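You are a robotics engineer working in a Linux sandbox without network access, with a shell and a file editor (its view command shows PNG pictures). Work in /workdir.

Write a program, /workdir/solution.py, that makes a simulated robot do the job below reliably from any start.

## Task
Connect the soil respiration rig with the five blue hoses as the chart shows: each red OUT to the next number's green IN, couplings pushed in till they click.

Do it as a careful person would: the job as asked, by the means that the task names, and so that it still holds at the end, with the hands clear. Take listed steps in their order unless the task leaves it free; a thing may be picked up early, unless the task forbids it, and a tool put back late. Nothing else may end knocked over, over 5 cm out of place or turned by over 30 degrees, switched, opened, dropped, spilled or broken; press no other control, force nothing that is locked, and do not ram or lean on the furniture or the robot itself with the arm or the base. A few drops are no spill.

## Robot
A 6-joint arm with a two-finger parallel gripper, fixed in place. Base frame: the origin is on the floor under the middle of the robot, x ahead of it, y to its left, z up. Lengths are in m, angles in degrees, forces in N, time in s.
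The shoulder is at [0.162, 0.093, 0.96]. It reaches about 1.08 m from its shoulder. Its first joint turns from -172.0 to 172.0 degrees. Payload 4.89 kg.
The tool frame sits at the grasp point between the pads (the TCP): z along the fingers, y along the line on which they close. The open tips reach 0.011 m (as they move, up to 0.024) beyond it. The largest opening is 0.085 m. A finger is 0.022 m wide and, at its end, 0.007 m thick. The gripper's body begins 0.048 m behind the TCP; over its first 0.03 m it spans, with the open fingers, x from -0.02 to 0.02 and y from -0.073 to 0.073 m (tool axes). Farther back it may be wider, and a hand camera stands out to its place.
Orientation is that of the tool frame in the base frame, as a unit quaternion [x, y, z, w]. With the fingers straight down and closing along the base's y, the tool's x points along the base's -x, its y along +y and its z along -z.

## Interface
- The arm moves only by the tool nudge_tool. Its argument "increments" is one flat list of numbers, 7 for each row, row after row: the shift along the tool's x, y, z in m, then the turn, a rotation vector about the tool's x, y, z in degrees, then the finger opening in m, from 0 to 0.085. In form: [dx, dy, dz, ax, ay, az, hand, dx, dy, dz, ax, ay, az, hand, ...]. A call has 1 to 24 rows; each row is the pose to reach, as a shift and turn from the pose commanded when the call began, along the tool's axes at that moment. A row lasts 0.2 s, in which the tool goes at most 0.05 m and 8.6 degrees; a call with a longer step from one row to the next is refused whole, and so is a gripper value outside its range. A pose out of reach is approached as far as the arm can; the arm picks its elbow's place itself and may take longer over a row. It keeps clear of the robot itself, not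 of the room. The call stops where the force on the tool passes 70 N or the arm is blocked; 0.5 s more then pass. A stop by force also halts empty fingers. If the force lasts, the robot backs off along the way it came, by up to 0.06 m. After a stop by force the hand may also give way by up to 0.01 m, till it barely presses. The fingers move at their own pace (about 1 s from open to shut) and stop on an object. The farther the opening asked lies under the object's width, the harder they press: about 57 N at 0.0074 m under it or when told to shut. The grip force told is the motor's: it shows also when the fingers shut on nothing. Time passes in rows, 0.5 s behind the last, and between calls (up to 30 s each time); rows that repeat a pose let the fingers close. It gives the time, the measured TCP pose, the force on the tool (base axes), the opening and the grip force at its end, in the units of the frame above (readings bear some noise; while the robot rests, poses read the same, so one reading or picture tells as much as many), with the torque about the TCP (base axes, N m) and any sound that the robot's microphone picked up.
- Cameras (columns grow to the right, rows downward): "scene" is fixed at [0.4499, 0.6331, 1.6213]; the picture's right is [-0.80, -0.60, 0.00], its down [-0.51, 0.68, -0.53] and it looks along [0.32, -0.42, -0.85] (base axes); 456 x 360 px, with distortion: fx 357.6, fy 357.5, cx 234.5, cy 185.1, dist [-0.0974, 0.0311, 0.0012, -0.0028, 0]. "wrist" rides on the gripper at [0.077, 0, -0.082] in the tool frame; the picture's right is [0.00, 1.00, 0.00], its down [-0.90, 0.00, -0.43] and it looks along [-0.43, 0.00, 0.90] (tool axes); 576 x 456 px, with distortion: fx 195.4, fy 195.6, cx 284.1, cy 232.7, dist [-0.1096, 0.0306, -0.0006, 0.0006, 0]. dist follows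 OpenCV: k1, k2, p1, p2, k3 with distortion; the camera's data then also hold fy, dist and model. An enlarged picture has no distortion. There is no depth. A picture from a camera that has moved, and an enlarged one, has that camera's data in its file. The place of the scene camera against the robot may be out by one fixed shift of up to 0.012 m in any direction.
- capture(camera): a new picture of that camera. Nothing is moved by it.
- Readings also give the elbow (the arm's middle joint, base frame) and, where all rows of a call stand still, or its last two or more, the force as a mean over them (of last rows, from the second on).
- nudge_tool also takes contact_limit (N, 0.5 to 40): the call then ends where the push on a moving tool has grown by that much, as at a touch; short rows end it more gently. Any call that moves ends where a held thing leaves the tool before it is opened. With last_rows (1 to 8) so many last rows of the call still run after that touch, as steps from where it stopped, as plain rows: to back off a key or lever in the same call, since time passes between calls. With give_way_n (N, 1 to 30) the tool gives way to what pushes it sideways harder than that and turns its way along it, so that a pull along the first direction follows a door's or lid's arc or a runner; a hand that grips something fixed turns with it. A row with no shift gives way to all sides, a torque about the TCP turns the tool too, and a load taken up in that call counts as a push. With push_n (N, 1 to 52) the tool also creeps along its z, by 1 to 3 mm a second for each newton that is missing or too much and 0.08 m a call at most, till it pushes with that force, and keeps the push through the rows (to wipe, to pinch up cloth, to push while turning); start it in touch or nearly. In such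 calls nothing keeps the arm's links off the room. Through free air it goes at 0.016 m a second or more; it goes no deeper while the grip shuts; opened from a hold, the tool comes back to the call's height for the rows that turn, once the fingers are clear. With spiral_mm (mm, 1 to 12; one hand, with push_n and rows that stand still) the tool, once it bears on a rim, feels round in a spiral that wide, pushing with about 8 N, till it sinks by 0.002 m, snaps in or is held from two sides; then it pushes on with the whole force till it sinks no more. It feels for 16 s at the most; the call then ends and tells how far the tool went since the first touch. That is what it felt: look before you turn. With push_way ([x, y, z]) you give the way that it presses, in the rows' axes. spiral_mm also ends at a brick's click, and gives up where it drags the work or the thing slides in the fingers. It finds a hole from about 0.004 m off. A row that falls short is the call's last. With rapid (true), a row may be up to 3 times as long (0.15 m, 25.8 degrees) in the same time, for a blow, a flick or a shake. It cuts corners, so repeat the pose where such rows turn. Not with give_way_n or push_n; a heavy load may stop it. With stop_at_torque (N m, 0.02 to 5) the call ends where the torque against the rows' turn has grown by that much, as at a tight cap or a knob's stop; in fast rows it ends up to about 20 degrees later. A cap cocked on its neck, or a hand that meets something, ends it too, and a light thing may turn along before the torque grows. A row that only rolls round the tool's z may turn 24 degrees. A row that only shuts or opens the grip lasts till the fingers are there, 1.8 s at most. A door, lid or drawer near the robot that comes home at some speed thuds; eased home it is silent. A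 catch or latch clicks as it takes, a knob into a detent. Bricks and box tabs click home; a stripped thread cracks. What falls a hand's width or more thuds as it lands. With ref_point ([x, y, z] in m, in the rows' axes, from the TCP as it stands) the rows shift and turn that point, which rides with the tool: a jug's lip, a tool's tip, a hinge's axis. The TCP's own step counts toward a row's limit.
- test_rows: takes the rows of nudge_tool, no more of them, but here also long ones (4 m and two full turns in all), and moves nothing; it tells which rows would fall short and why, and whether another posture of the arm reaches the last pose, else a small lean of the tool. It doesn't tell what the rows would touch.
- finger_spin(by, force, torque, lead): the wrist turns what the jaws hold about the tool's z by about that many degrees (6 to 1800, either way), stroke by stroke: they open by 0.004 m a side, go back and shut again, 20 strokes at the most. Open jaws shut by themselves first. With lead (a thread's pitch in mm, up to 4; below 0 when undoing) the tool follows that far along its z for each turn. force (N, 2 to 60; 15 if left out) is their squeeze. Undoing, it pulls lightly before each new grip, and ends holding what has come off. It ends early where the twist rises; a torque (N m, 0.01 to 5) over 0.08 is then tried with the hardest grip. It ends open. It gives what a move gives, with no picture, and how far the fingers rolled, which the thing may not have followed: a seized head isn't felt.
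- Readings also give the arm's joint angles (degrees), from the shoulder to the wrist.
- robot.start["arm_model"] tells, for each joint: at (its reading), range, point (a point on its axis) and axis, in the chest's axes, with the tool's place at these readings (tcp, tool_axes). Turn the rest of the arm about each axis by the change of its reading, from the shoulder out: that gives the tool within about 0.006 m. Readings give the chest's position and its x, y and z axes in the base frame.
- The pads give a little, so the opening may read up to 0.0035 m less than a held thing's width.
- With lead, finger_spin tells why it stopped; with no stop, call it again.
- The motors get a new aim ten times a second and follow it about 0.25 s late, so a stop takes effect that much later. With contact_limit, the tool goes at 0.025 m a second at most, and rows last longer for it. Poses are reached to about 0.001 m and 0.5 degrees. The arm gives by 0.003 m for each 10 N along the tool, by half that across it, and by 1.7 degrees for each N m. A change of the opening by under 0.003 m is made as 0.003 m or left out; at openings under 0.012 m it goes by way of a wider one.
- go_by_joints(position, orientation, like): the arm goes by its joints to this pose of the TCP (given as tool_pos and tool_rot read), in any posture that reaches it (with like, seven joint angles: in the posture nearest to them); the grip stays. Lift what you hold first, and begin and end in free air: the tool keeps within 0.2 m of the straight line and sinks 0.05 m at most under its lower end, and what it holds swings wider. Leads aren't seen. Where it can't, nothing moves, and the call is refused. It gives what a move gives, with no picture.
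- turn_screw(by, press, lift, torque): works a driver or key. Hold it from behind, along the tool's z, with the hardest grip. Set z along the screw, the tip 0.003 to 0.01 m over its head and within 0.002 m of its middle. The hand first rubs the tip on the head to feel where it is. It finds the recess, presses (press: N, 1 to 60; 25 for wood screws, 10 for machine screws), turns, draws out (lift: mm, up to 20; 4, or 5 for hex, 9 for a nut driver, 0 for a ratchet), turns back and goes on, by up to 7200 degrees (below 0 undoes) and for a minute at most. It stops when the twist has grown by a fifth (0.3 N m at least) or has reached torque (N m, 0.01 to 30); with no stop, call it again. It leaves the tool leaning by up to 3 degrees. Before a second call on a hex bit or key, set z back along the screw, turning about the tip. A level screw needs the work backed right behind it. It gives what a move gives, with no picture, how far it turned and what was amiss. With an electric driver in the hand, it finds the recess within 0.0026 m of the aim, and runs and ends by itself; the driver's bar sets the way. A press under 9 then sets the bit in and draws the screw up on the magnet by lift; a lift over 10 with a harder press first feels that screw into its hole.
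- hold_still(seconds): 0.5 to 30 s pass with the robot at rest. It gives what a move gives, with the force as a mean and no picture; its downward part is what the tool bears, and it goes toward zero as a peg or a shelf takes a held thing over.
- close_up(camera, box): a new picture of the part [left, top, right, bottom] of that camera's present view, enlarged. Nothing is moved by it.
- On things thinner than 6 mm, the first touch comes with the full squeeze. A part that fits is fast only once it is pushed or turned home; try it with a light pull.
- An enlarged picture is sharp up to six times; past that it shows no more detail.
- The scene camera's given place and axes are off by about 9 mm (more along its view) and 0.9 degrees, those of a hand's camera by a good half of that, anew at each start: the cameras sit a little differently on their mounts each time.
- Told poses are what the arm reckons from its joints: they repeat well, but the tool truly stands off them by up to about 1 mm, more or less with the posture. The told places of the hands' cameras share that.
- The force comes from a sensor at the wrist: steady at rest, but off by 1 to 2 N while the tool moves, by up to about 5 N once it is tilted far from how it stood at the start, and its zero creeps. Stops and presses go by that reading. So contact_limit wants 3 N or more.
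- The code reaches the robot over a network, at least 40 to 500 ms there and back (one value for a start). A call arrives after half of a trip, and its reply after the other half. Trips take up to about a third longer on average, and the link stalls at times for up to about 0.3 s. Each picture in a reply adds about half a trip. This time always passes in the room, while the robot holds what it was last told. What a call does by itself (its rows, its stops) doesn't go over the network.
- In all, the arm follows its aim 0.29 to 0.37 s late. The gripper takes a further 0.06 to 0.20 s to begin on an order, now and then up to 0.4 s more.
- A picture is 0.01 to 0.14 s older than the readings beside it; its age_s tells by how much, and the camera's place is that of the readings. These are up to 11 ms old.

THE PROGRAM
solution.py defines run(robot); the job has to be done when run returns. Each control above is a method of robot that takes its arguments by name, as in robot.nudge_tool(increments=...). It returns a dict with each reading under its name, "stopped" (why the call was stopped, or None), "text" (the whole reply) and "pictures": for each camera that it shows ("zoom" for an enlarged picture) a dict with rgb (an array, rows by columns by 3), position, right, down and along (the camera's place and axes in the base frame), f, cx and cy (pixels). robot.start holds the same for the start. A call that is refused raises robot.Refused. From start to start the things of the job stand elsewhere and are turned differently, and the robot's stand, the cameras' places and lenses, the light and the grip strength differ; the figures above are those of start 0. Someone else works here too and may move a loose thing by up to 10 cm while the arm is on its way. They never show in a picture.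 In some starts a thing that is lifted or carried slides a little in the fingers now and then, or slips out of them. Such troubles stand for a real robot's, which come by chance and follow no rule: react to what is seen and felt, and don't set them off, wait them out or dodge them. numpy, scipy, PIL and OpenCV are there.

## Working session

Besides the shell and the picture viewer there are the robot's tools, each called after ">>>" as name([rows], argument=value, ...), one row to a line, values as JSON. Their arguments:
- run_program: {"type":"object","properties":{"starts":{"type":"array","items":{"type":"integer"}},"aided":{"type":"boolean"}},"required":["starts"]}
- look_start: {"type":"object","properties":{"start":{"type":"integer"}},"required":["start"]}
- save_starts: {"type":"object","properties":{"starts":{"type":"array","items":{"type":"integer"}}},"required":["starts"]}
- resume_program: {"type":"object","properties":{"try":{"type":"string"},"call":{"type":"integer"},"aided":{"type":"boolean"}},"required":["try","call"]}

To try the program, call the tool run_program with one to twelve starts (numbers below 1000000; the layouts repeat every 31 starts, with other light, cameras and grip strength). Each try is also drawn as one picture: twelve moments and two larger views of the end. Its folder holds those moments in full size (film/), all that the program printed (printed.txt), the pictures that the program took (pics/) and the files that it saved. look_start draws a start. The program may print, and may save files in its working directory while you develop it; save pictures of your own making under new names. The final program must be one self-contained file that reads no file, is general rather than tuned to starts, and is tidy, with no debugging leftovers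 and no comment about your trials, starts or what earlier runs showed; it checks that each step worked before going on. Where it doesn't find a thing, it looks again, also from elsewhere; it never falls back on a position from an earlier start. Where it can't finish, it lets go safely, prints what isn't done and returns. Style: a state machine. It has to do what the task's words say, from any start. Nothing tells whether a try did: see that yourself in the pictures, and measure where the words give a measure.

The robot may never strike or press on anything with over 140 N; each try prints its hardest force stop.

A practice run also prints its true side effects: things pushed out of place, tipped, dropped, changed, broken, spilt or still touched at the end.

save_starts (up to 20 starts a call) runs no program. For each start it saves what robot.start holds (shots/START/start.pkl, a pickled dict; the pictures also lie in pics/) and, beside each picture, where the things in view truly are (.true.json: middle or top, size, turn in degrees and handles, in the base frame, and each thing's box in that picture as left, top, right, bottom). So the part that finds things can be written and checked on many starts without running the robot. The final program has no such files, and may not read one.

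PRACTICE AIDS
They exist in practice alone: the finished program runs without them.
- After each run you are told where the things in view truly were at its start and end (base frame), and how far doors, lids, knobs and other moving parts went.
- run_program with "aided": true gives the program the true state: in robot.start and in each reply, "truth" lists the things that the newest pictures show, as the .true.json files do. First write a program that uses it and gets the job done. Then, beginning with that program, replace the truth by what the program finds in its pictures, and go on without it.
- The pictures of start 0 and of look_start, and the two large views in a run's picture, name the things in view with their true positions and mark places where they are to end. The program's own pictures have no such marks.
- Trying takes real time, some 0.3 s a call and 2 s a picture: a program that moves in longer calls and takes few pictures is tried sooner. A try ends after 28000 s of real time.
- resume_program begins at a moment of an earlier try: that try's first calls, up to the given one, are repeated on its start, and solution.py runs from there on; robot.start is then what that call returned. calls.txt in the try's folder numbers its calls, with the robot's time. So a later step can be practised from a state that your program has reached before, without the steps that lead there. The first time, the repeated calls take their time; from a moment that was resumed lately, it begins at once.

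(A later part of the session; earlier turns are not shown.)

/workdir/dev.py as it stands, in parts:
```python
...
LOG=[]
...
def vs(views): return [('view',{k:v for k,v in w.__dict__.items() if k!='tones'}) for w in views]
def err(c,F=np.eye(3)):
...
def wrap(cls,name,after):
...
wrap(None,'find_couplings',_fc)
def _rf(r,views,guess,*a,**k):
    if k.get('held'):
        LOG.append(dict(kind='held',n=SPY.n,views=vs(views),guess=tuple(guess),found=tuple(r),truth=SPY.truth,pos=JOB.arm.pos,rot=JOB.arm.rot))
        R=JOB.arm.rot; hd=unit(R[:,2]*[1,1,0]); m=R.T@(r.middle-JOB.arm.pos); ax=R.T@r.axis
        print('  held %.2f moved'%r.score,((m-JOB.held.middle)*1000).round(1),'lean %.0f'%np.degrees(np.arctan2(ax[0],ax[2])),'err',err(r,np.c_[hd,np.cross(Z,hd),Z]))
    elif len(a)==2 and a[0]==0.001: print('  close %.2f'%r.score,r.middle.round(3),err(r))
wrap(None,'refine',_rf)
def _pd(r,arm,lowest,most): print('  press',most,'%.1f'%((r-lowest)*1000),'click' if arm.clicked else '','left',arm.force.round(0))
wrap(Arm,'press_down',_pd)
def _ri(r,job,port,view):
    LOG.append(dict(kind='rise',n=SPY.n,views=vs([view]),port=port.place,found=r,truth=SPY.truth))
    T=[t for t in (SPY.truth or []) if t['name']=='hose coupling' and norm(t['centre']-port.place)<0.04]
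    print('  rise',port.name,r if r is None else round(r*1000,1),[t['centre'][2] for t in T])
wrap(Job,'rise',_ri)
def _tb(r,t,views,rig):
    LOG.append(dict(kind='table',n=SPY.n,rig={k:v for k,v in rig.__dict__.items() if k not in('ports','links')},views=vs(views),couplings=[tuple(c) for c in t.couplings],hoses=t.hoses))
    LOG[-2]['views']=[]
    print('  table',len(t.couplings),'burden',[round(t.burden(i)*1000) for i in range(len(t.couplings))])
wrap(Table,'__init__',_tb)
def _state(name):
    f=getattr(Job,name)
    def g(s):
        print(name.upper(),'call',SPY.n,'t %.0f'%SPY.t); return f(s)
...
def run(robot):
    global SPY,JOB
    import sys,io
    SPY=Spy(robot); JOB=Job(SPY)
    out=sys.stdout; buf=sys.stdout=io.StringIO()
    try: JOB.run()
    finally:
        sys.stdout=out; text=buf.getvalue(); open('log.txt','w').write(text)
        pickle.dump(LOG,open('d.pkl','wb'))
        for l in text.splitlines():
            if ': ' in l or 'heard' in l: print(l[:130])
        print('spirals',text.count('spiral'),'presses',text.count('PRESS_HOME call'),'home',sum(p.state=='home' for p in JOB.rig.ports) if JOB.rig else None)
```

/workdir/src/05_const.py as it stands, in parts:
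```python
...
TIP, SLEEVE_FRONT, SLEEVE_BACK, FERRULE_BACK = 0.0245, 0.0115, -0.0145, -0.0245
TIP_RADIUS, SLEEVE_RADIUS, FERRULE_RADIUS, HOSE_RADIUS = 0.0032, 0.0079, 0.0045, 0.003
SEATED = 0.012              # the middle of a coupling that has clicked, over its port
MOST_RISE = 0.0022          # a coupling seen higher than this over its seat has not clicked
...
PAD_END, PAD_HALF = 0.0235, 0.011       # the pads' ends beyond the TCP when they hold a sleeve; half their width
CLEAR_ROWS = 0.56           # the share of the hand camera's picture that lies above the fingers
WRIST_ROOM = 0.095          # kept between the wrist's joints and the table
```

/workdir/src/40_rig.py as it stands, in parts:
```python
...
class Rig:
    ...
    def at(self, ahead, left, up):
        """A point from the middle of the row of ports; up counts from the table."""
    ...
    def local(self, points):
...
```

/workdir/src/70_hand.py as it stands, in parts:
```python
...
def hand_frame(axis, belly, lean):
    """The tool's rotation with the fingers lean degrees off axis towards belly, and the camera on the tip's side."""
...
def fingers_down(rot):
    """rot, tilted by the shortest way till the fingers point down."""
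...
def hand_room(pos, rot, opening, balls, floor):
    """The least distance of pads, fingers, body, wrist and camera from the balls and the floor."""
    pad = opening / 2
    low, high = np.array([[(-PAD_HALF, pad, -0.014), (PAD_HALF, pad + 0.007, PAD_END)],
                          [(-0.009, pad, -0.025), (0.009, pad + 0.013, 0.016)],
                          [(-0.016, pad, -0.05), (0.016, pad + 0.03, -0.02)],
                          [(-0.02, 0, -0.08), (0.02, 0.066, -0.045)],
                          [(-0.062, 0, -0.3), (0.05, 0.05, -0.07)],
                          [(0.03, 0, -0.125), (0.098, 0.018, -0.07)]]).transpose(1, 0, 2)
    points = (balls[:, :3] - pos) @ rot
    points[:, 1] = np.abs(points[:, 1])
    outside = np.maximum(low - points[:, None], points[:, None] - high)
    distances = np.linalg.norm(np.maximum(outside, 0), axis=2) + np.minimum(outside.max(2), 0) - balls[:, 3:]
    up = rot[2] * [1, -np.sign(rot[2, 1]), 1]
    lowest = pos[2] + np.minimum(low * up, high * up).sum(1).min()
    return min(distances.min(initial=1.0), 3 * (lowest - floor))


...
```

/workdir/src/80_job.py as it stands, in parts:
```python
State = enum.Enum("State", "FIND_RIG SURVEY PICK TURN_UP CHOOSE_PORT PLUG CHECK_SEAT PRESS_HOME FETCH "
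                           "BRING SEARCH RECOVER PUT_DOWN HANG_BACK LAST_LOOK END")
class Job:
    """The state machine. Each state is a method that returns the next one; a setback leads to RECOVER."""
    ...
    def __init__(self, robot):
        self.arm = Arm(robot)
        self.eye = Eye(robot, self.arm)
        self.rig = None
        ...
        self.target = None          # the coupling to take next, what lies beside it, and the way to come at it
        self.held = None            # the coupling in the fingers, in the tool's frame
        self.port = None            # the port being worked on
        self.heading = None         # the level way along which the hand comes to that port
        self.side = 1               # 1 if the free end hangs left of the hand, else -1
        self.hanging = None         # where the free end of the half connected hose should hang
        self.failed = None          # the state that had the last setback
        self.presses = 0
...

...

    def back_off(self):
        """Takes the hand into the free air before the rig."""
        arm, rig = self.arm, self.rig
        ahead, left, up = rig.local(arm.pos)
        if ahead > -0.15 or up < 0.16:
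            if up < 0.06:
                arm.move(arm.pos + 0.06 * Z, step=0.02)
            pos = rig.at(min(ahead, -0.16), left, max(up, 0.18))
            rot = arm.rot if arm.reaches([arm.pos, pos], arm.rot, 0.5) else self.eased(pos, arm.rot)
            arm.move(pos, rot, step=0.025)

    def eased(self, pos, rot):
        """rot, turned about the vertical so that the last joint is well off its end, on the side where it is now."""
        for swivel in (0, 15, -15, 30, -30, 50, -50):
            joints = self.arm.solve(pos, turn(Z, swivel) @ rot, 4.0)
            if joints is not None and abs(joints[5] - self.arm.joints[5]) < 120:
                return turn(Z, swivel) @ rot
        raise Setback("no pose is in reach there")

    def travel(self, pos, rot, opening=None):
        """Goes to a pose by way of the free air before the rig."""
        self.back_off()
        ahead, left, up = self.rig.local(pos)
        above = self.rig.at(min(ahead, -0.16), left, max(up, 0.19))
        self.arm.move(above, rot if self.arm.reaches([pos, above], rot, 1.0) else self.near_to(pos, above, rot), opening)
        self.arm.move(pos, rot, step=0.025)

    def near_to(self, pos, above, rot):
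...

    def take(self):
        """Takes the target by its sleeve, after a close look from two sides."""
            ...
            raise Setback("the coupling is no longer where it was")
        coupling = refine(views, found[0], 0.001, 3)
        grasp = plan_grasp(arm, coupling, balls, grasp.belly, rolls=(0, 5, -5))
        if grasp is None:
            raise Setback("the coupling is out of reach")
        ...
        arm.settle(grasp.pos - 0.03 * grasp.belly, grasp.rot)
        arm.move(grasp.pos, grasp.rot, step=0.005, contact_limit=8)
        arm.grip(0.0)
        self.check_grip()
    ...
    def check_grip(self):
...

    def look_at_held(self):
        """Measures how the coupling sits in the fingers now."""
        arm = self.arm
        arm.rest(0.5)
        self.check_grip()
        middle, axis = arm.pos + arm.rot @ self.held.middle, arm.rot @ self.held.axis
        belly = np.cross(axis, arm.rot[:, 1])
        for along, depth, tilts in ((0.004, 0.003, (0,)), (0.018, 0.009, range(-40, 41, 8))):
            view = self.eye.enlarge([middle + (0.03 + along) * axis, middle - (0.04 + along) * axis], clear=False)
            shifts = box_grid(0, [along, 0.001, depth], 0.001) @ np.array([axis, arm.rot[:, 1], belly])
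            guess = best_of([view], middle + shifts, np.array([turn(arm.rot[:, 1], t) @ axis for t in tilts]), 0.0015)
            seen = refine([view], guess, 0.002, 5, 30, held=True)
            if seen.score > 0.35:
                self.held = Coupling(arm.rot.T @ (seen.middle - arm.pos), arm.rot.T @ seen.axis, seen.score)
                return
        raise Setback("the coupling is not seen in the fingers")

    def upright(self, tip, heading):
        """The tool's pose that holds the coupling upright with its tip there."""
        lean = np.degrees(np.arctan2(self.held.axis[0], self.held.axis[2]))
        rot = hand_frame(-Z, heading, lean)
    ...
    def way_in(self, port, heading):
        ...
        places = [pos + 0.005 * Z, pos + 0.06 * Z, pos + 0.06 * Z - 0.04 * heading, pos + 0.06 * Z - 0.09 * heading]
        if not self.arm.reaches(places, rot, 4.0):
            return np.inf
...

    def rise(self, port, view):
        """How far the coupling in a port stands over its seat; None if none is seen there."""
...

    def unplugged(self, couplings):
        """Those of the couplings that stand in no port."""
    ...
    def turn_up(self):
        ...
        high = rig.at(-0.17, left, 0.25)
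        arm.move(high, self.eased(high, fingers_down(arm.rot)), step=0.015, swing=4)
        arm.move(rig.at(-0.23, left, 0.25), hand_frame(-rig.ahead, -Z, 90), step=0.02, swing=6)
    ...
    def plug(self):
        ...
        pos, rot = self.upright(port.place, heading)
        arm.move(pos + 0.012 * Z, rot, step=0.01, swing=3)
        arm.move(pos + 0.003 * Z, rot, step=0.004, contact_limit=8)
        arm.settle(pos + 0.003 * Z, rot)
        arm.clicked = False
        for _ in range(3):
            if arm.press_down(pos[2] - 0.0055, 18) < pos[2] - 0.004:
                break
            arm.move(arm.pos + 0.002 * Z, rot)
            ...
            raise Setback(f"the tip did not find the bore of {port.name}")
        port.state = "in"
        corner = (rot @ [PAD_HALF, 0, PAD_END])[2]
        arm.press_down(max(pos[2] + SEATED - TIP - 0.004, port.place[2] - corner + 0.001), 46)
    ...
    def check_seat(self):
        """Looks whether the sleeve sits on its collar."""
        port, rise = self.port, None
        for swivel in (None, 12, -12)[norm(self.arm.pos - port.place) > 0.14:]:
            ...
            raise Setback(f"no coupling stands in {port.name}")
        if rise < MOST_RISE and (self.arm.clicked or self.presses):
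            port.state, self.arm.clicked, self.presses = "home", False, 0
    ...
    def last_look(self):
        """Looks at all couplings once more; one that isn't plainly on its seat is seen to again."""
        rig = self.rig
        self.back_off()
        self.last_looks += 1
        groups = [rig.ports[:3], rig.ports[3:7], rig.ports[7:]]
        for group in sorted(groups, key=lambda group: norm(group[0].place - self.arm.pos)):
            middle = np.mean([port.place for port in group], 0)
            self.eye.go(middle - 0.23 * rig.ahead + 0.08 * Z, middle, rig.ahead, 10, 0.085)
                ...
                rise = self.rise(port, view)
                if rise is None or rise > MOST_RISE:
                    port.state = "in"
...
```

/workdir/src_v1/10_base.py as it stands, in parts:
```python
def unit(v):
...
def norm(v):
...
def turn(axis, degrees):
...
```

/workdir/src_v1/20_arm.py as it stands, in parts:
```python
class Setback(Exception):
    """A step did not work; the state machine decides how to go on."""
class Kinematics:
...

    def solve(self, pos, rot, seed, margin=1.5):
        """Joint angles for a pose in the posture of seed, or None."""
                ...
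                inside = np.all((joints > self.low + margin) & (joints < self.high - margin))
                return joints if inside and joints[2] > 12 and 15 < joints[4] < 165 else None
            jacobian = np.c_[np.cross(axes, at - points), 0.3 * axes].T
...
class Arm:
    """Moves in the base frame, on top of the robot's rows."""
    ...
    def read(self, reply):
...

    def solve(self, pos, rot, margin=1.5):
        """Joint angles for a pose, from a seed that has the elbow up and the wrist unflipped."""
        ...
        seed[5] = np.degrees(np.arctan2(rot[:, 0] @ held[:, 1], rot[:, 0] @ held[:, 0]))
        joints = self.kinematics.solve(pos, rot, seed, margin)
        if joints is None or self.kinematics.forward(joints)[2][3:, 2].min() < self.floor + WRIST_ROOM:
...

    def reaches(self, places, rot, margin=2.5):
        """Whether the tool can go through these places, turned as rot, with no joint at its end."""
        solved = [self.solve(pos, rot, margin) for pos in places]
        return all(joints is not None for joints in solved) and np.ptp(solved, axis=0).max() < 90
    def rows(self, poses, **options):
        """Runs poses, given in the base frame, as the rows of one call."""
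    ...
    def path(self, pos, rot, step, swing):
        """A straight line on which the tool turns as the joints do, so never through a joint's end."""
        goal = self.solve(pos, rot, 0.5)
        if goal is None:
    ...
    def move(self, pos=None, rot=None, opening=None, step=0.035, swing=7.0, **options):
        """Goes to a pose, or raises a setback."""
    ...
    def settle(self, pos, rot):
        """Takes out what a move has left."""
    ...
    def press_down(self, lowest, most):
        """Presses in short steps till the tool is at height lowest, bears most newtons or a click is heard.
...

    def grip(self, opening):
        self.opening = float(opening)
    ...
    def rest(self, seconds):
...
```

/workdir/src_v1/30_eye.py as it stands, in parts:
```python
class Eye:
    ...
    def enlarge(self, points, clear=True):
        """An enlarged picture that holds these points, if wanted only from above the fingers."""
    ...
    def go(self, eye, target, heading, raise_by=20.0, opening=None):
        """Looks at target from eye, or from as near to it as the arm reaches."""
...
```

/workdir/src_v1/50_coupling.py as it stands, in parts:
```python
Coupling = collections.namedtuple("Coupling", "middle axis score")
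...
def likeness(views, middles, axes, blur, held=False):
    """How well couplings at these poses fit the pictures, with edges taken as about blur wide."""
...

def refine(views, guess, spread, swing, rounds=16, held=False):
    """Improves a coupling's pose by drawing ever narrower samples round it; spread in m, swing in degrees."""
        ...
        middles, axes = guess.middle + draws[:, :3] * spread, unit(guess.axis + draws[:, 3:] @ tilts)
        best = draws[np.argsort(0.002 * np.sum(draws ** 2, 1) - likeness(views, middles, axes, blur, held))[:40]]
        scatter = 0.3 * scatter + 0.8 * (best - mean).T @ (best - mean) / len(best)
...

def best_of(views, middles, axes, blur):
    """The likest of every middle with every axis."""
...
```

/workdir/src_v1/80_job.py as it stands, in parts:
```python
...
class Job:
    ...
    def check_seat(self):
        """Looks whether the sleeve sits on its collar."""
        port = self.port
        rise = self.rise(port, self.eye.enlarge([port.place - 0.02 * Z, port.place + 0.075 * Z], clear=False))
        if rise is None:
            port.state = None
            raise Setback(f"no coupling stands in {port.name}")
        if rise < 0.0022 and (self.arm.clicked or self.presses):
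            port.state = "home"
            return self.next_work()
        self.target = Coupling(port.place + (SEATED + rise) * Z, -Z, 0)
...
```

```bash
cd /workdir && cat > ed.py <<'E'
class Ed:
    def __init__(s,p): s.p=p; s.s=open(p).read()
    def rep(s,a,b,cnt=1):
        assert s.s.count(a)==cnt,(a,s.s.count(a)); s.s=s.s.replace(a,b)
    def between(s,a,b,new):
        i=s.s.index(a); j=s.s.index(b,i); s.s=s.s[:i]+new+s.s[j:]
    def __enter__(s): return s
    def __exit__(s,t,*a):
        if t is None: open(s.p,'w').write(s.s)
E
python3 - <<'E'
from ed import Ed
with Ed('src/05_const.py') as e:
    e.rep('''WRIST_ROOM''','''FOLD_OPEN, FOLD_SHUT = 145, 154         # the fifth joint's limit, in degrees, that keeps the fingers off the forearm
WRIST_ROOM''')
with Ed('src/20_arm.py') as e:
    e.rep('''def solve(self, pos, rot, seed, margin=1.5):''','''def solve(self, pos, rot, seed, margin, fold):''')
    e.rep('''15 < joints[4] < 165''','''15 < joints[4] < fold''')
    e.rep('''def solve(self, pos, rot, margin=1.5):''','''def solve(self, pos, rot, margin=1.5, fold=FOLD_OPEN):''')
    e.rep('''self.kinematics.solve(pos, rot, seed, margin)''','''self.kinematics.solve(pos, rot, seed, margin, fold)''')
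    e.rep('''def reaches(self, places, rot, margin=2.5):''','''def reaches(self, places, rot, margin=2.5, fold=FOLD_OPEN):''')
    e.rep('''[self.solve(pos, rot, margin) for''','''[self.solve(pos, rot, margin, fold) for''')
    e.rep('''goal = self.solve(pos, rot, 0.5)''','''goal = self.solve(pos, rot, 0.5, FOLD_SHUT + 4)''')
    e.rep('''    def grip(self''','''    def hemmed_in(self):
        """Whether the hand meets resistance a little to both sides, along the line on which the fingers close."""
        way, idle, pushes = self.rot[:, 1], self.force, []
        for shift in (0.002, -0.004, 0.002):
            self.rows([(self.pos + shift * way, self.rot)] * 3)
            pushes.append((self.force - idle) @ way)
        return pushes[0] < -2.5 and pushes[1] > 2.5

    def grip(self''')
with Ed('src/70_hand.py') as e:
    e.rep('''3 * (lowest - floor))''','''0.003 + 2 * (lowest - floor))''')
with Ed('src/80_job.py') as e:
    e.between('    def back_off(self):','    def take(self):','''    def back_off(self):
        """Takes the hand into the free air before the rig."""
        arm, rig = self.arm, self.rig
        ahead, left, up = rig.local(arm.pos)
        if ahead > -0.15 or up < 0.16 or arm.joints[4] > FOLD_OPEN:
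            if up < 0.06:
                arm.move(arm.pos + 0.06 * Z, step=0.02)
            pos = rig.at(min(ahead, -0.16), left, max(up, 0.18))
            arm.move(pos, self.eased(pos, arm.rot, arm.joints), step=0.025)

    def eased(self, pos, rot, joints):
        """rot, if need be turned about the vertical, so that it is in reach at pos with no spin from these joints."""
        for swivel in (0, 12, -12, 25, -25, 45, -45):
            solved = self.arm.solve(pos, turn(Z, swivel) @ rot)
            if solved is not None and joints is not None and abs(solved[5] - joints[5]) < 120:
                return turn(Z, swivel) @ rot
        raise Setback("no pose is in reach there")

    def travel(self, pos, rot, opening=None):
        """Goes to a pose by way of the free air before the rig."""
        self.back_off()
        ahead, left, up = self.rig.local(pos)
        above = self.rig.at(min(ahead, -0.16), left, max(up, 0.19))
        self.arm.move(above, self.eased(above, rot, self.arm.solve(pos, rot, 0.5, FOLD_SHUT + 4)), opening)
        self.arm.move(pos, rot, step=0.025)

''')
    e.rep('self.eased(high, fingers_down(arm.rot))','self.eased(high, fingers_down(arm.rot), arm.joints)',2)
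    e.rep('''        coupling = refine(views, found[0], 0.001, 3)
''','''        coupling = refine(views, found[0], 0.001, 3)
        coupling.middle[2] = max(coupling.middle[2], arm.floor + SLEEVE_RADIUS)
''')
    e.rep('''        arm.move(grasp.pos, grasp.rot, step=0.005, contact_limit=8)
''','''        if arm.rows(arm.path(grasp.pos, grasp.rot, 0.005, 2), contact_limit=8)["stopped"]:
            if norm(grasp.pos - arm.pos) > 0.003:
                raise Setback("the fingers met something on their way")
            arm.rows([(arm.pos - 0.003 * grasp.belly, arm.rot)])
''')
    e.between('    def look_at_held(self):','    def upright(self','''    def look_at_held(self):
        """Measures how far the coupling has slid or plainly turned in the fingers."""
        arm = self.arm
        arm.rest(0.5)
        self.check_grip()
        axis, side = arm.rot @ self.held.axis, arm.rot[:, 1]
        pivot = arm.pos + arm.rot @ self.held.middle - GRIP_BEHIND * axis
        view = self.eye.enlarge([pivot + 0.048 * axis, pivot - 0.042 * axis], clear=False)
        along, aside, tilt = np.array(list(itertools.product(
            GRIP_BEHIND + np.arange(-0.016, 0.0161, 0.0005), np.arange(-0.002, 0.0021, 0.0005),
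            [0] + [sign * degrees for degrees in range(9, 46, 4) for sign in (1, -1)]))).T[..., None]
        axes = Rotation.from_rotvec(tilt * side, degrees=True).apply(axis)
        middles = pivot + along * axes
        scores = sum(likeness([view], middles + aside * side, axes, blur, True) for blur in (0.0004, 0.0008)) / 2
        best = np.argmax(scores - 0.07 * (tilt[:, 0] != 0))
        if scores[best] < 0.25:
            raise Setback("the coupling is not seen in the fingers")
        self.held = Coupling(arm.rot.T @ (middles[best] - arm.pos), arm.rot.T @ axes[best], scores[best])

''')
    e.rep('''self.arm.reaches(places, rot, 4.0)''','''self.arm.reaches(places, rot, 4.0, FOLD_SHUT)''')
    e.between('    def rise(self','    def unplugged(self','''    def find_bore(self, pos, rot):
        """Lowers the tip from over pos and feels round if it meets the rim; whether it is in the bore then."""
        arm, deep = self.arm, pos[2] - 0.003
        arm.move(np.r_[arm.pos[:2], pos[2] + 0.012], step=0.01)
        arm.move(pos + 0.012 * Z, rot, step=0.01, swing=3)
        arm.move(pos + 0.004 * Z, rot, step=0.004, contact_limit=8)
        arm.settle(pos + 0.004 * Z, rot)
        if arm.press_down(deep - 0.0025, 20) > deep:
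            arm.move(arm.pos + 0.002 * Z, rot)
            arm.rows([(arm.pos, arm.rot)] * 5, push_n=9, spiral_mm=5, push_way=(arm.rot.T @ -Z).tolist())
            self.check_grip()
            tip = arm.pos + arm.rot @ (self.held.middle + TIP * self.held.axis)
            arm.move(*self.upright(tip, self.heading), swing=2)
            if arm.press_down(deep - 0.0025, 20) > deep:
                return False
        return arm.clicked or arm.hemmed_in()

    def look_at_ports(self, ports, swivels=()):
        """Pictures of the couplings in these ports: from two sides, or else from where the hand is."""
        rig = self.rig
        span = [port.place + side * rig.left + up * Z for port in ports for side, up in ((-0.02, -0.02), (0.02, 0.075))]
        if not swivels:
            return [self.eye.enlarge(span, clear=False)]
        self.back_off()
        middle, views = np.mean([port.place for port in ports], 0), []
        for swivel in swivels:
            heading = turn(Z, swivel) @ rig.ahead
            self.eye.go(middle - 0.25 * heading + 0.07 * Z, middle, heading, 10, 0.085)
            views.append(self.eye.enlarge(span))
        return views

''')
    e.between('''        arm.move(pos + 0.012 * Z, rot, step=0.01, swing=3)
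        arm.move(pos + 0.003''','''        port.state = "in"
        corner''','''        arm.clicked = False
        if not any(self.find_bore(pos + shift * heading, rot) for shift in (0, 0.004, -0.004)):
            raise Setback(f"the tip did not find the bore of {port.name}")
''')
    e.between('''        port, rise = self.port, None''','''        if rise < MOST_RISE and''','''        port = self.port
        rise = rise_of(port, self.look_at_ports([port])) if self.arm.clicked else None
        if rise is None or rise >= MOST_RISE:
            rise = rise_of(port, self.look_at_ports([port], (15, -15)))
        if rise is None:
            port.state, self.arm.clicked, self.presses = None, False, 0
            raise Setback(f"no coupling stands in {port.name}")
''')
    e.between('''            middle = np.mean([port.place for port in group], 0)''','''                if rise is None or rise > MOST''','''            views = self.look_at_ports(group, (12, -12))
            for port in group:
                rise = rise_of(port, views)
''')
    e.rep('''rise > MOST_RISE''','''rise >= MOST_RISE''')
    e.rep('''        rig = self.rig
        self.back_off()
        self.last_looks''','''        rig = self.rig
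        self.last_looks''')
    e.rep('''        self.held = None
        self.back_off()
''','''        self.held = None
        if self.failed is State.RECOVER:
            left = np.clip(self.rig.local(arm.pos)[1], -0.25, 0.25)
            arm.move(self.rig.at(-0.2, left, 0.3), hand_frame(-Z, self.rig.ahead, 30), step=0.015, swing=3)
        self.back_off()
''')
with Ed('src/05_const.py') as e:
    e.rep('''CLEAR_ROWS''','''GRIP_BEHIND = 0.007         # the middle of the pads' hold behind a coupling's middle
CLEAR_ROWS''')
with Ed('src/50_coupling.py') as e:
    e.rep('''rounds=16, held=False):''','''rounds=16):''')
    e.rep('''likeness(views, middles, axes, blur, held))[:40]]''','''likeness(views, middles, axes, blur))[:40]]''')
    e.s=e.s[:e.s.index('def best_of(')]+'''def rise_of(port, views):
    """How far the coupling in a port stands over its seat; None if none is seen there."""
    rises, asides = np.arange(-0.004, 0.014, 0.00025), np.arange(-0.002, 0.0021, 0.00025)
    scores = 0
    for view in views:
        side = unit(np.cross(Z, port.place - view.pos))
        middles = (port.place + (SEATED + rises[:, None, None]) * Z + asides[:, None] * side).reshape(-1, 3)
        scores += likeness([view], middles, np.tile(-Z, (len(middles), 1)), 0.0006).reshape(len(rises), -1).max(1)
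    return rises[np.argmax(scores)] if scores.max() / len(views) > 0.2 else None
'''
with Ed('dev.py') as e:
    e.between('def _rf(','def _pd(','''def _rf(r,views,guess,*a,**k):
    if len(a)==2 and a[0]==0.001: print('  close %.2f'%r.score,r.middle.round(3),err(r))
wrap(None,'refine',_rf)
_lah=Job.look_at_held
def lah(job):
    old=job.held
    try: _lah(job)
    finally:
        R=job.arm.rot; h=job.held; hd=unit(R[:,2]*[1,1,0]); c=Coupling(job.arm.pos+R@h.middle,R@h.axis,0)
        LOG.append(dict(kind='held',n=SPY.n,views=vs([LASTVIEW[0]]),old=tuple(old),found=tuple(c),truth=SPY.truth,pos=job.arm.pos,rot=R))
        print('  held %.2f moved'%h.score,((h.middle-old.middle)*1000).round(1),'lean %.0f'%np.degrees(np.arctan2(h.axis[0],h.axis[2])),'err',err(c,np.c_[hd,np.cross(Z,hd),Z]))
Job.look_at_held=lah
LASTVIEW=[None]
wrap(Eye,'picture',lambda r,*a,**k:LASTVIEW.__setitem__(0,r))
_hi=Arm.hemmed_in
def hi(arm):
    F=[arm.force]; rows=arm.rows
    arm.rows=lambda *a,**k:(rows(*a,**k),F.append(arm.force))
    r=_hi(arm); del arm.rows
    print('  wiggle',r,((np.array(F[1:])-F[0])@arm.rot[:,1]).round(1)); return r
Arm.hemmed_in=hi
''')
    e.rep("def _ri(r,job,port,view):","def _ri(r,port,views):")
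    e.rep("views=vs([view]),port","views=vs(views),port")
    e.rep("wrap(Job,'rise',_ri)","wrap(None,'rise_of',_ri)")
    e.rep("print('  rise',port.name,","print('  rise',len(views),port.name,")
    e.rep("        for l in text.splitlines():\n            if ': ' in l or 'heard' in l: print(l[:130])","        for l in [l for l in text.splitlines() if ': ' in l or 'heard' in l][:12]: print(l[:110])")
E
./build.sh dev.py; sed -n '/def plug/,/def press_home/p' src/80_job.py
```

```text
    def plug(self):
        """Sets the tip into the port, feeling for the bore if it meets the rim, and pushes till it clicks."""
        arm, port, heading = self.arm, self.port, self.heading
        arm.move(*self.upright(port.place + 0.035 * Z, heading), step=0.015, swing=4)
        self.look_at_held()
        pos, rot = self.upright(port.place, heading)
        arm.clicked = False
        if not any(self.find_bore(pos + shift * heading, rot) for shift in (0, 0.004, -0.004)):
            raise Setback(f"the tip did not find the bore of {port.name}")
        port.state = "in"
        corner = (rot @ [PAD_HALF, 0, PAD_END])[2]
        arm.press_down(max(pos[2] + SEATED - TIP - 0.004, port.place[2] - corner + 0.001), 46)
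        self.let_go()
        return State.CHECK_SEAT

    def check_seat(self):
        """Looks whether the sleeve sits on its collar."""
        port = self.port
        rise = rise_of(port, self.look_at_ports([port])) if self.arm.clicked else None
        if rise is None or rise >= MOST_RISE:
            rise = rise_of(port, self.look_at_ports([port], (15, -15)))
        if rise is None:
            port.state, self.arm.clicked, self.presses = None, False, 0
            raise Setback(f"no coupling stands in {port.name}")
        if rise < MOST_RISE and (self.arm.clicked or self.presses):
            port.state, self.arm.clicked, self.presses = "home", False, 0
            return self.next_work()
        self.target = Coupling(port.place + (SEATED + rise) * Z, -Z, 0)
        return State.PRESS_HOME

    def press_home(self):
```

>>> run_program(starts=[3,6,0,1,2,5], aided=true)

```text
start 3: the program ran to its end; ended at 1297 s after 713 calls; force stops 0; side effects: none; picture: runs/026_start3/film.png
truly, at the start (base frame, m): air hose middle [0.536, 0.449, 0.744]; hose coupling middle [0.633, 0.49, 0.748], turned -87.0 degrees; hose coupling middle [0.637, 0.418, 0.748], turned -87.0 degrees; air hose middle [0.536, 0.276, 0.744]; hose coupling middle [0.639, 0.296, 0.748], turned -99.0 degrees; hose coupling middle [0.628, 0.225, 0.748], turned -99.0 degrees; air hose middle [0.532, 0.099, 0.747]; hose coupling middle [0.621, 0.157, 0.748], turned -76.0 degrees; hose coupling middle [0.634, 0.09, 0.748], turned -74.0 degrees; air hose middle [0.549, 0.023, 0.747]; hose coupling middle [0.645, -0.001, 0.749], turned -124.0 degrees; hose coupling middle [0.626, -0.047, 0.748], turned -114.0 degrees; air hose middle [0.564, -0.151, 0.744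]; hose coupling middle [0.661, -0.112, 0.748], turned -88.0 degrees; hose coupling middle [0.663, -0.184, 0.748], turned -88.0 degrees
truly, at the end (base frame, m): air hose middle [0.764, 0.011, 0.955]; hose coupling middle [0.76, -0.047, 0.859], turned 71.0 degrees; hose coupling middle [0.76, 0.071, 0.859], turned 66.0 degrees; air hose middle [0.764, -0.067, 0.955]; hose coupling middle [0.76, -0.125, 0.859], turned 55.0 degrees; hose coupling middle [0.76, -0.007, 0.859], turned 61.0 degrees; air hose middle [0.765, 0.251, 0.955]; hose coupling middle [0.76, 0.189, 0.859], turned 135.0 degrees; hose coupling middle [0.76, 0.307, 0.859], turned 135.0 degrees; air hose middle [0.767, 0.168, 0.955]; hose coupling middle [0.761, 0.111, 0.859], turned 74.0 degrees; hose coupling middle [0.76, 0.229, 0.859], turned 68.0 degrees; air hose middle [0.764, 0.388, 0.957]; hose coupling middle [0.76, 0.347, 0.859], turned 129.0 degrees; hose coupling middle [0.76, 0.425, 0.859], turned 119.0 degrees; soil respiration rig middle [0.78, 0.15, 0.793], turned -90.0 degrees
PLUG: the fingers do not hold a sleeve
spirals 4 presses 1 home 10

start 6: the program ran to its end; ended at 1146 s after 678 calls; force stops 0; side effects: none; picture: runs/026_start6/film.png
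truly, at the start (base frame, m): air hose middle [0.583, 0.662, 0.744]; hose coupling middle [0.687, 0.654, 0.748], turned -115.0 degrees; hose coupling middle [0.658, 0.588, 0.748], turned -114.0 degrees; air hose middle [0.595, 0.396, 0.744]; hose coupling middle [0.67, 0.469, 0.748], turned -66.0 degrees; hose coupling middle [0.7, 0.403, 0.748], turned -66.0 degrees; air hose middle [0.607, 0.235, 0.744]; hose coupling middle [0.693, 0.294, 0.748], turned -75.0 degrees; hose coupling middle [0.709, 0.234, 0.748], turned -69.0 degrees; air hose middle [0.591, 0.059, 0.75]; hose coupling middle [0.676, 0.1, 0.749], turned 131.0 degrees; hose coupling middle [0.683, 0.075, 0.749], turned 84.0 degrees; air hose middle [0.625, 0.01, 0.744]; hose coupling middle [0.73, 0.013, 0.748], turned -108.0 degrees; hose coupling middle [0.707, -0.056, 0.748], turned -108.0 degrees
truly, at the end (base frame, m): air hose middle [0.814, 0.538, 0.957]; hose coupling middle [0.81, 0.497, 0.859], turned 132.0 degrees; hose coupling middle [0.81, 0.575, 0.859], turned 132.0 degrees; air hose middle [0.814, 0.4, 0.955]; hose coupling middle [0.81, 0.339, 0.859], turned 133.0 degrees; hose coupling middle [0.81, 0.456, 0.859], turned 130.0 degrees; air hose middle [0.814, 0.082, 0.955]; hose coupling middle [0.81, 0.025, 0.859], turned 60.0 degrees; hose coupling middle [0.81, 0.142, 0.859], turned 47.0 degrees; air hose middle [0.807, 0.163, 0.955]; hose coupling middle [0.81, 0.22, 0.859], turned -141.0 degrees; hose coupling middle [0.81, 0.103, 0.859], turned -127.0 degrees; air hose middle [0.813, 0.323, 0.955]; hose coupling middle [0.81, 0.261, 0.859], turned 131.0 degrees; hose coupling middle [0.81, 0.379, 0.859], turned 133.0 degrees; soil respiration rig middle [0.83, 0.3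, 0.793], turned -90.0 degrees
spirals 6 presses 0 home 10

start 0: the program ran to its end; ended at 1451 s after 872 calls; force stops 0; side effects: none; picture: runs/026_start0/film.png
truly, at the start (base frame, m): air hose middle [0.645, 0.488, 0.744]; hose coupling middle [0.75, 0.478, 0.748], turned -116.0 degrees; hose coupling middle [0.719, 0.413, 0.748], turned -116.0 degrees; air hose middle [0.713, 0.354, 0.744]; hose coupling middle [0.814, 0.383, 0.748], turned -94.0 degrees; hose coupling middle [0.809, 0.312, 0.748], turned -94.0 degrees; air hose middle [0.68, 0.194, 0.744]; hose coupling middle [0.784, 0.208, 0.748], turned -102.0 degrees; hose coupling middle [0.769, 0.138, 0.748], turned -102.0 degrees; air hose middle [0.673, 0.064, 0.744]; hose coupling middle [0.775, 0.085, 0.748], turned -98.0 degrees; hose coupling middle [0.765, 0.014, 0.748], turned -98.0 degrees; air hose middle [0.7, -0.123, 0.744]; hose coupling middle [0.789, -0.067, 0.748], turned -78.0 degrees; hose coupling middle [0.804, -0.138, 0.748], turned -78.0 degrees
truly, at the end (base frame, m): air hose middle [0.913, 0.299, 0.955]; hose coupling middle [0.91, 0.239, 0.859], turned 120.0 degrees; hose coupling middle [0.91, 0.356, 0.859], turned 131.0 degrees; air hose middle [0.914, 0.064, 0.955]; hose coupling middle [0.91, 0.003, 0.859], turned 130.0 degrees; hose coupling middle [0.91, 0.121, 0.859], turned 126.0 degrees; air hose middle [0.915, 0.222, 0.955]; hose coupling middle [0.91, 0.161, 0.859], turned 129.0 degrees; hose coupling middle [0.91, 0.279, 0.859], turned 115.0 degrees; air hose middle [0.914, -0.013, 0.955]; hose coupling middle [0.91, -0.075, 0.859], turned 126.0 degrees; hose coupling middle [0.91, 0.043, 0.859], turned 132.0 degrees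; air hose middle [0.914, 0.437, 0.957]; hose coupling middle [0.91, 0.397, 0.859], turned 111.0 degrees; hose coupling middle [0.91, 0.475, 0.859], turned 115.0 degrees; soil respiration rig middle [0.93, 0.2, 0.793], turned -90.0 degrees
PLUG: the tip did not find the bore of IN 6
spirals 12 presses 2 home 10

start 1: the program ran to its end; ended at 1271 s after 717 calls; force stops 0; side effects: none; picture: runs/026_start1/film.png
truly, at the start (base frame, m): air hose middle [0.631, 0.332, 0.744]; hose coupling middle [0.691, 0.418, 0.748], turned -55.0 degrees; hose coupling middle [0.732, 0.359, 0.748], turned -55.0 degrees; air hose middle [0.699, 0.304, 0.746]; hose coupling middle [0.803, 0.3, 0.748], turned -112.0 degrees; hose coupling middle [0.78, 0.238, 0.748], turned -109.0 degrees; air hose middle [0.69, 0.08, 0.744]; hose coupling middle [0.781, 0.132, 0.748], turned -80.0 degrees; hose coupling middle [0.794, 0.061, 0.748], turned -80.0 degrees; air hose middle [0.632, -0.033, 0.744]; hose coupling middle [0.726, 0.013, 0.748], turned -84.0 degrees; hose coupling middle [0.734, -0.058, 0.748], turned -84.0 degrees; air hose middle [0.653, -0.175, 0.744]; hose coupling middle [0.758, -0.17, 0.748], turned -107.0 degrees; hose coupling middle [0.737, -0.239, 0.748], turned -107.0 degrees
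truly, at the end (base frame, m): air hose middle [0.91, -0.117, 0.955]; hose coupling middle [0.91, -0.175, 0.859], turned 54.0 degrees; hose coupling middle [0.91, -0.057, 0.859], turned 56.0 degrees; air hose middle [0.913, 0.199, 0.955]; hose coupling middle [0.91, 0.139, 0.859], turned 120.0 degrees; hose coupling middle [0.91, 0.257, 0.859], turned 111.0 degrees; air hose middle [0.914, 0.337, 0.957]; hose coupling middle [0.91, 0.297, 0.859], turned 126.0 degrees; hose coupling middle [0.91, 0.375, 0.859], turned 125.0 degrees; air hose middle [0.915, 0.119, 0.955]; hose coupling middle [0.91, 0.061, 0.859], turned 61.0 degrees; hose coupling middle [0.91, 0.178, 0.859], turned 57.0 degrees; air hose middle [0.921, -0.041, 0.955]; hose coupling middle [0.91, -0.097, 0.859], turned 66.0 degrees; hose coupling middle [0.91, 0.02, 0.859], turned 64.0 degrees; soil respiration rig middle [0.93, 0.1, 0.793], turned -90.0 degrees
PICK: the fingers do not hold a sleeve
spirals 5 presses 1 home 10

start 2: the program ran to its end; ended at 1421 s after 1004 calls; force stops 0; side effects: none; picture: runs/026_start2/film.png
truly, at the start (base frame, m): air hose middle [0.545, 0.447, 0.744]; hose coupling middle [0.644, 0.481, 0.748], turned -91.0 degrees; hose coupling middle [0.644, 0.409, 0.748], turned -91.0 degrees; air hose middle [0.582, 0.272, 0.744]; hose coupling middle [0.678, 0.314, 0.748], turned -87.0 degrees; hose coupling middle [0.682, 0.242, 0.748], turned -87.0 degrees; air hose middle [0.544, 0.162, 0.744]; hose coupling middle [0.647, 0.179, 0.748], turned -100.0 degrees; hose coupling middle [0.634, 0.108, 0.748], turned -100.0 degrees; air hose middle [0.556, -0.004, 0.748]; hose coupling middle [0.647, 0.02, 0.748], turned -85.0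 degrees; hose coupling middle [0.652, -0.052, 0.749], turned -86.0 degrees; air hose middle [0.464, -0.015, 0.746]; hose coupling middle [0.564, 0.014, 0.749], turned -94.0 degrees; hose coupling middle [0.562, -0.058, 0.748], turned -95.0 degrees
truly, at the end (base frame, m): air hose middle [0.764, -0.067, 0.955]; hose coupling middle [0.76, -0.125, 0.859], turned 62.0 degrees; hose coupling middle [0.76, -0.008, 0.859], turned 62.0 degrees; air hose middle [0.764, 0.249, 0.955]; hose coupling middle [0.76, 0.189, 0.859], turned 131.0 degrees; hose coupling middle [0.76, 0.306, 0.859], turned 125.0 degrees; air hose middle [0.764, 0.388, 0.957]; hose coupling middle [0.76, 0.347, 0.859], turned 131.0 degrees; hose coupling middle [0.76, 0.425, 0.859], turned 131.0 degrees; air hose middle [0.75, 0.131, 0.922]; hose coupling middle [0.76, 0.111, 0.859], turned 111.0 degrees; hose coupling middle [0.751, 0.132, 0.804], turned 112.0 degrees; air hose middle [0.763, 0.01, 0.955]; hose coupling middle [0.76, -0.047, 0.859], turned 74.0 degrees; hose coupling middle [0.76, 0.071, 0.859], turned 31.0 degrees; soil respiration rig middle [0.78, 0.15, 0.793], turned -90.0 degrees
SEARCH: no free coupling that can be taken is seen
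  heard thud call 550
BRING: the fingers met something on their way
BRING: the fingers met something on their way
BRING: the fingers met something on their way
BRING: the fingers met something on their way
BRING: the fingers met something on their way
BRING: the fingers met something on their way
BRING: the fingers met something on their way
BRING: the fingers met something on their way
BRING: the fingers met something on their way
BRING: the fingers met something on their way
spirals 6 presses 1 home 9

start 5: the program ran to its end; ended at 1024 s after 654 calls; force stops 0; side effects: none; picture: runs/026_start5/film.png
truly, at the start (base frame, m): air hose middle [0.631, 0.523, 0.744]; hose coupling middle [0.713, 0.588, 0.748], turned -72.0 degrees; hose coupling middle [0.736, 0.52, 0.748], turned -72.0 degrees; air hose middle [0.573, 0.356, 0.747]; hose coupling middle [0.67, 0.397, 0.749], turned -87.0 degrees; hose coupling middle [0.673, 0.317, 0.748], turned -92.0 degrees; air hose middle [0.652, 0.396, 0.744]; hose coupling middle [0.747, 0.439, 0.748], turned -86.0 degrees; hose coupling middle [0.753, 0.367, 0.748], turned -86.0 degrees; air hose middle [0.653, 0.167, 0.744]; hose coupling middle [0.757, 0.181, 0.748], turned -102.0 degrees; hose coupling middle [0.742, 0.111, 0.748], turned -102.0 degrees; air hose middle [0.591, 0.012, 0.744]; hose coupling middle [0.689, 0.05, 0.748], turned -89.0 degrees; hose coupling middle [0.691, -0.022, 0.748], turned -89.0 degrees
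truly, at the end (base frame, m): air hose middle [0.863, 0.319, 0.955]; hose coupling middle [0.86, 0.261, 0.859], turned 47.0 degrees; hose coupling middle [0.86, 0.378, 0.859], turned 56.0 degrees; air hose middle [0.865, 0.082, 0.956]; hose coupling middle [0.86, 0.025, 0.859], turned 72.0 degrees; hose coupling middle [0.86, 0.142, 0.859], turned 42.0 degrees; air hose middle [0.865, 0.535, 0.957]; hose coupling middle [0.86, 0.497, 0.859], turned 54.0 degrees; hose coupling middle [0.86, 0.575, 0.859], turned 68.0 degrees; air hose middle [0.864, 0.397, 0.955]; hose coupling middle [0.86, 0.339, 0.859], turned 55.0 degrees; hose coupling middle [0.86, 0.456, 0.859], turned 59.0 degrees; air hose middle [0.864, 0.16, 0.955]; hose coupling middle [0.86, 0.103, 0.859], turned 61.0 degrees; hose coupling middle [0.86, 0.22, 0.859], turned 48.0 degrees; soil respiration rig middle [0.88, 0.3, 0.793], turned -90.0 degrees
spirals 6 presses 0 home 10
```

```bash
cd /workdir; echo == 3; grep -B7 -A8 "do not hold" runs/026_start3/log.txt; echo == 0; grep -B24 "did not find" runs/026_start0/log.txt; echo == 1; grep -B3 -A3 "do not hold" runs/026_start1/log.txt; echo == 2; grep -B14 -A14 "SEARCH: no" runs/026_start2/log.txt; grep -h wiggle runs/026_*/log.txt | awk '{print $2, $3,$4,$5,$6}' | tr -d '[]' | awk '{printf "%s:%s/%s ", substr($1,1,1),$2,$3}'
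```

```text
== 3
CHECK_SEAT call 492 t 908
  rise 1 IN 3 0.0 [0.859]
FETCH call 493 t 908
BRING call 499 t 919
  close 0.60 [0.723 0.232 0.794] [-0.1  1.2  0.4] t17/18
PLUG call 514 t 948
  held 0.00 moved [0. 0. 0.] lean 45 err [ -6.7 -38.2  47.4] t0/1
PLUG: the fingers do not hold a sleeve
RECOVER call 516 t 951
HANG_BACK call 517 t 953
RECOVER call 522 t 964
FETCH call 524 t 967
BRING call 529 t 974
  close 0.60 [0.727 0.233 0.795] [1.3 1.3 0.5] t17/19
PLUG call 544 t 1004
  held 0.43 moved [ 0.4 -0.   0.4] lean 45 err [ 1.2 -0.2  0.5] t0/3
== 0
  press 20 -0.3  left [-2. -1.  1.]
  wiggle True [-4.   4.2  2.1]
  press 46 3.8 click left [-1. -0.  2.]
CHECK_SEAT call 623 t 1027
  rise 1 OUT 4 0.0 [0.859]
SURVEY call 624 t 1027
  table 2 burden [-8, -8]
PICK call 637 t 1041
  close 0.47 [0.776 0.084 0.747] [ 0.5 -0.6 -0.8] t90/90
TURN_UP call 649 t 1067
  held 0.49 moved [-0.8  0.  -0.6] lean 55 err [1.5 0.2 0.4] t0/7
CHOOSE_PORT call 658 t 1084
PLUG call 660 t 1091
  held 0.39 moved [ 0.4 -0.   0.3] lean 55 err [1.5 0.3 0.6] t0/7
  press 20 5.3  left [-2.  0.  3.]
  spiral [0.001, -0.007, -0.0077]  it sank and bears again, or call 674
  press 20 -2.1  left [-2.  1.  3.]
  wiggle False [-2.8 -0.3 -0.5]
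  press 20 4.3  left [-2.  0.  3.]
  spiral [0.0028, -0.0084, -0.0078]  it sank and bears again, or call 692
  press 20 -3.2  left [-1.  0.  2.]
  wiggle False [-2.6  0.2  0.4]
  press 20 -2.3  left [-0. -4.  4.]
  wiggle False [-0.9  2.5 -0.3]
PLUG: the tip did not find the bore of IN 6
== 1
  table 5 burden [6, 6, 5, 5, -1]
PICK call 432 t 758
  close 0.18 [0.728 0.351 0.743] [-3.7 -7.7 -5.3] t96/89
PICK: the fingers do not hold a sleeve
RECOVER call 444 t 786
SURVEY call 448 t 794
  table 5 burden [6, 6, 5, 5, 5]
== 2
CHOOSE_PORT call 478 t 671
PLUG call 481 t 676
  held 0.45 moved [ 0. -0.  0.] lean 55 err [ 3.9 -0.   0.5] t0/4
  press 20 -1.2  left [3. 3. 4.]
  wiggle True [-4.9  3.4  0.5]
  press 46 6.4  left [2. 3. 4.]
CHECK_SEAT call 510 t 711
  rise 2 OUT 4 6.0 [0.865]
PRESS_HOME call 515 t 717
  press 52 4.8 click left [3. 3. 4.]
CHECK_SEAT call 534 t 743
  rise 1 OUT 4 -0.2 [0.859]
FETCH call 535 t 743
SEARCH call 541 t 750
SEARCH: no free coupling that can be taken is seen
RECOVER call 548 t 758
  heard thud call 550
FETCH call 550 t 768
BRING call 555 t 774
  close 0.46 [0.702 0.032 0.774] [ 2.3 -2.  -0.1] t15/16
PLUG call 570 t 799
  held 0.49 moved [-0.4 -0.  -0.4] lean 45 err [ 2.5 -0.2  0.8] t0/2
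  press 20 -0.9  left [-0.  2.  3.]
  wiggle True [-2.7  4.7  0.5]
  press 46 3.5 click left [0. 2. 5.]
CHECK_SEAT call 595 t 829
  rise 1 IN 5 -0.2 [0.859]
SURVEY call 596 t 829
  table 3 burden [-8, -8, -8]
F:-4.1/0.6 F:-3.5/2. T:-3.2/3.5 F:-3.2/2.3 T:-2.8/3.1 T:-3.8/3.9 T:-4.1/2.9 T:-4./3.6 F:-3.9/2.3 T:-4.1/2.7 T:-2.7/3.8 T:-4./4.2 F:-2.8/-0.3 F:-2.6/0.2 F:-0.9/2.5 T:-5.2/4.5 F:-3./2.4 T:-3.1/2.6 T:-3.8/5. T:-3.6/3.8 T:-5.7/4.6 T:-4.7/2.8 F:-3.8/2.5 T:-2.7/3.2 T:-3.9/3.9 F:-4.1/1.8 T:-4.1/2.8 T:-4.3/3.3 T:-4.4/2.6 T:-3.2/2.7 F:-1.8/5.7 F:-4.9/2.4 T:-4.1/3.6 T:-3./3.5 T:-2.6/4.3 F:-2.3/3.7 T:-4./3.4 F:-4.9/2.5 T:-3.2/4.1 T:-3.2/2.8 T:-4.9/3.4 T:-2.7/4.7 T:-4.1/3.1 T:-3.7/2.7 T:-4./3.1 T:-5.7/3.7 F:-3.4/1.8 T:-3.2/3.5 T:-4.4/3.8 T:-4.3/3.6 T:-4.3/3.7 F:-3.6/2.1 T:-4.4/3.7 T:-4.7/4. T:-2.7/4.4 T:-4.9/5.2 T:-3.1/2.8 T:-2.7/6.1 T:-3.5/2.6 T:-7.2/5.3 T:-4.7/3. T:-5.5/5.3 T:-3.3/3.9 T:-5./5.4 T:-3.8/4.1 F:-3.9/1.9 F:-3.9/2.2 T:-3.5/2.9 F:-2./3.6 T:-4.9/2.9 T:-2.6/5. T:-3.6/3.2 T:-3.6/3.2 T:-2.5/2.8 T:-4.7/4.7 T:-4.1/3.9 T:-3.1/4.1 T:-3.5/4.5 
```

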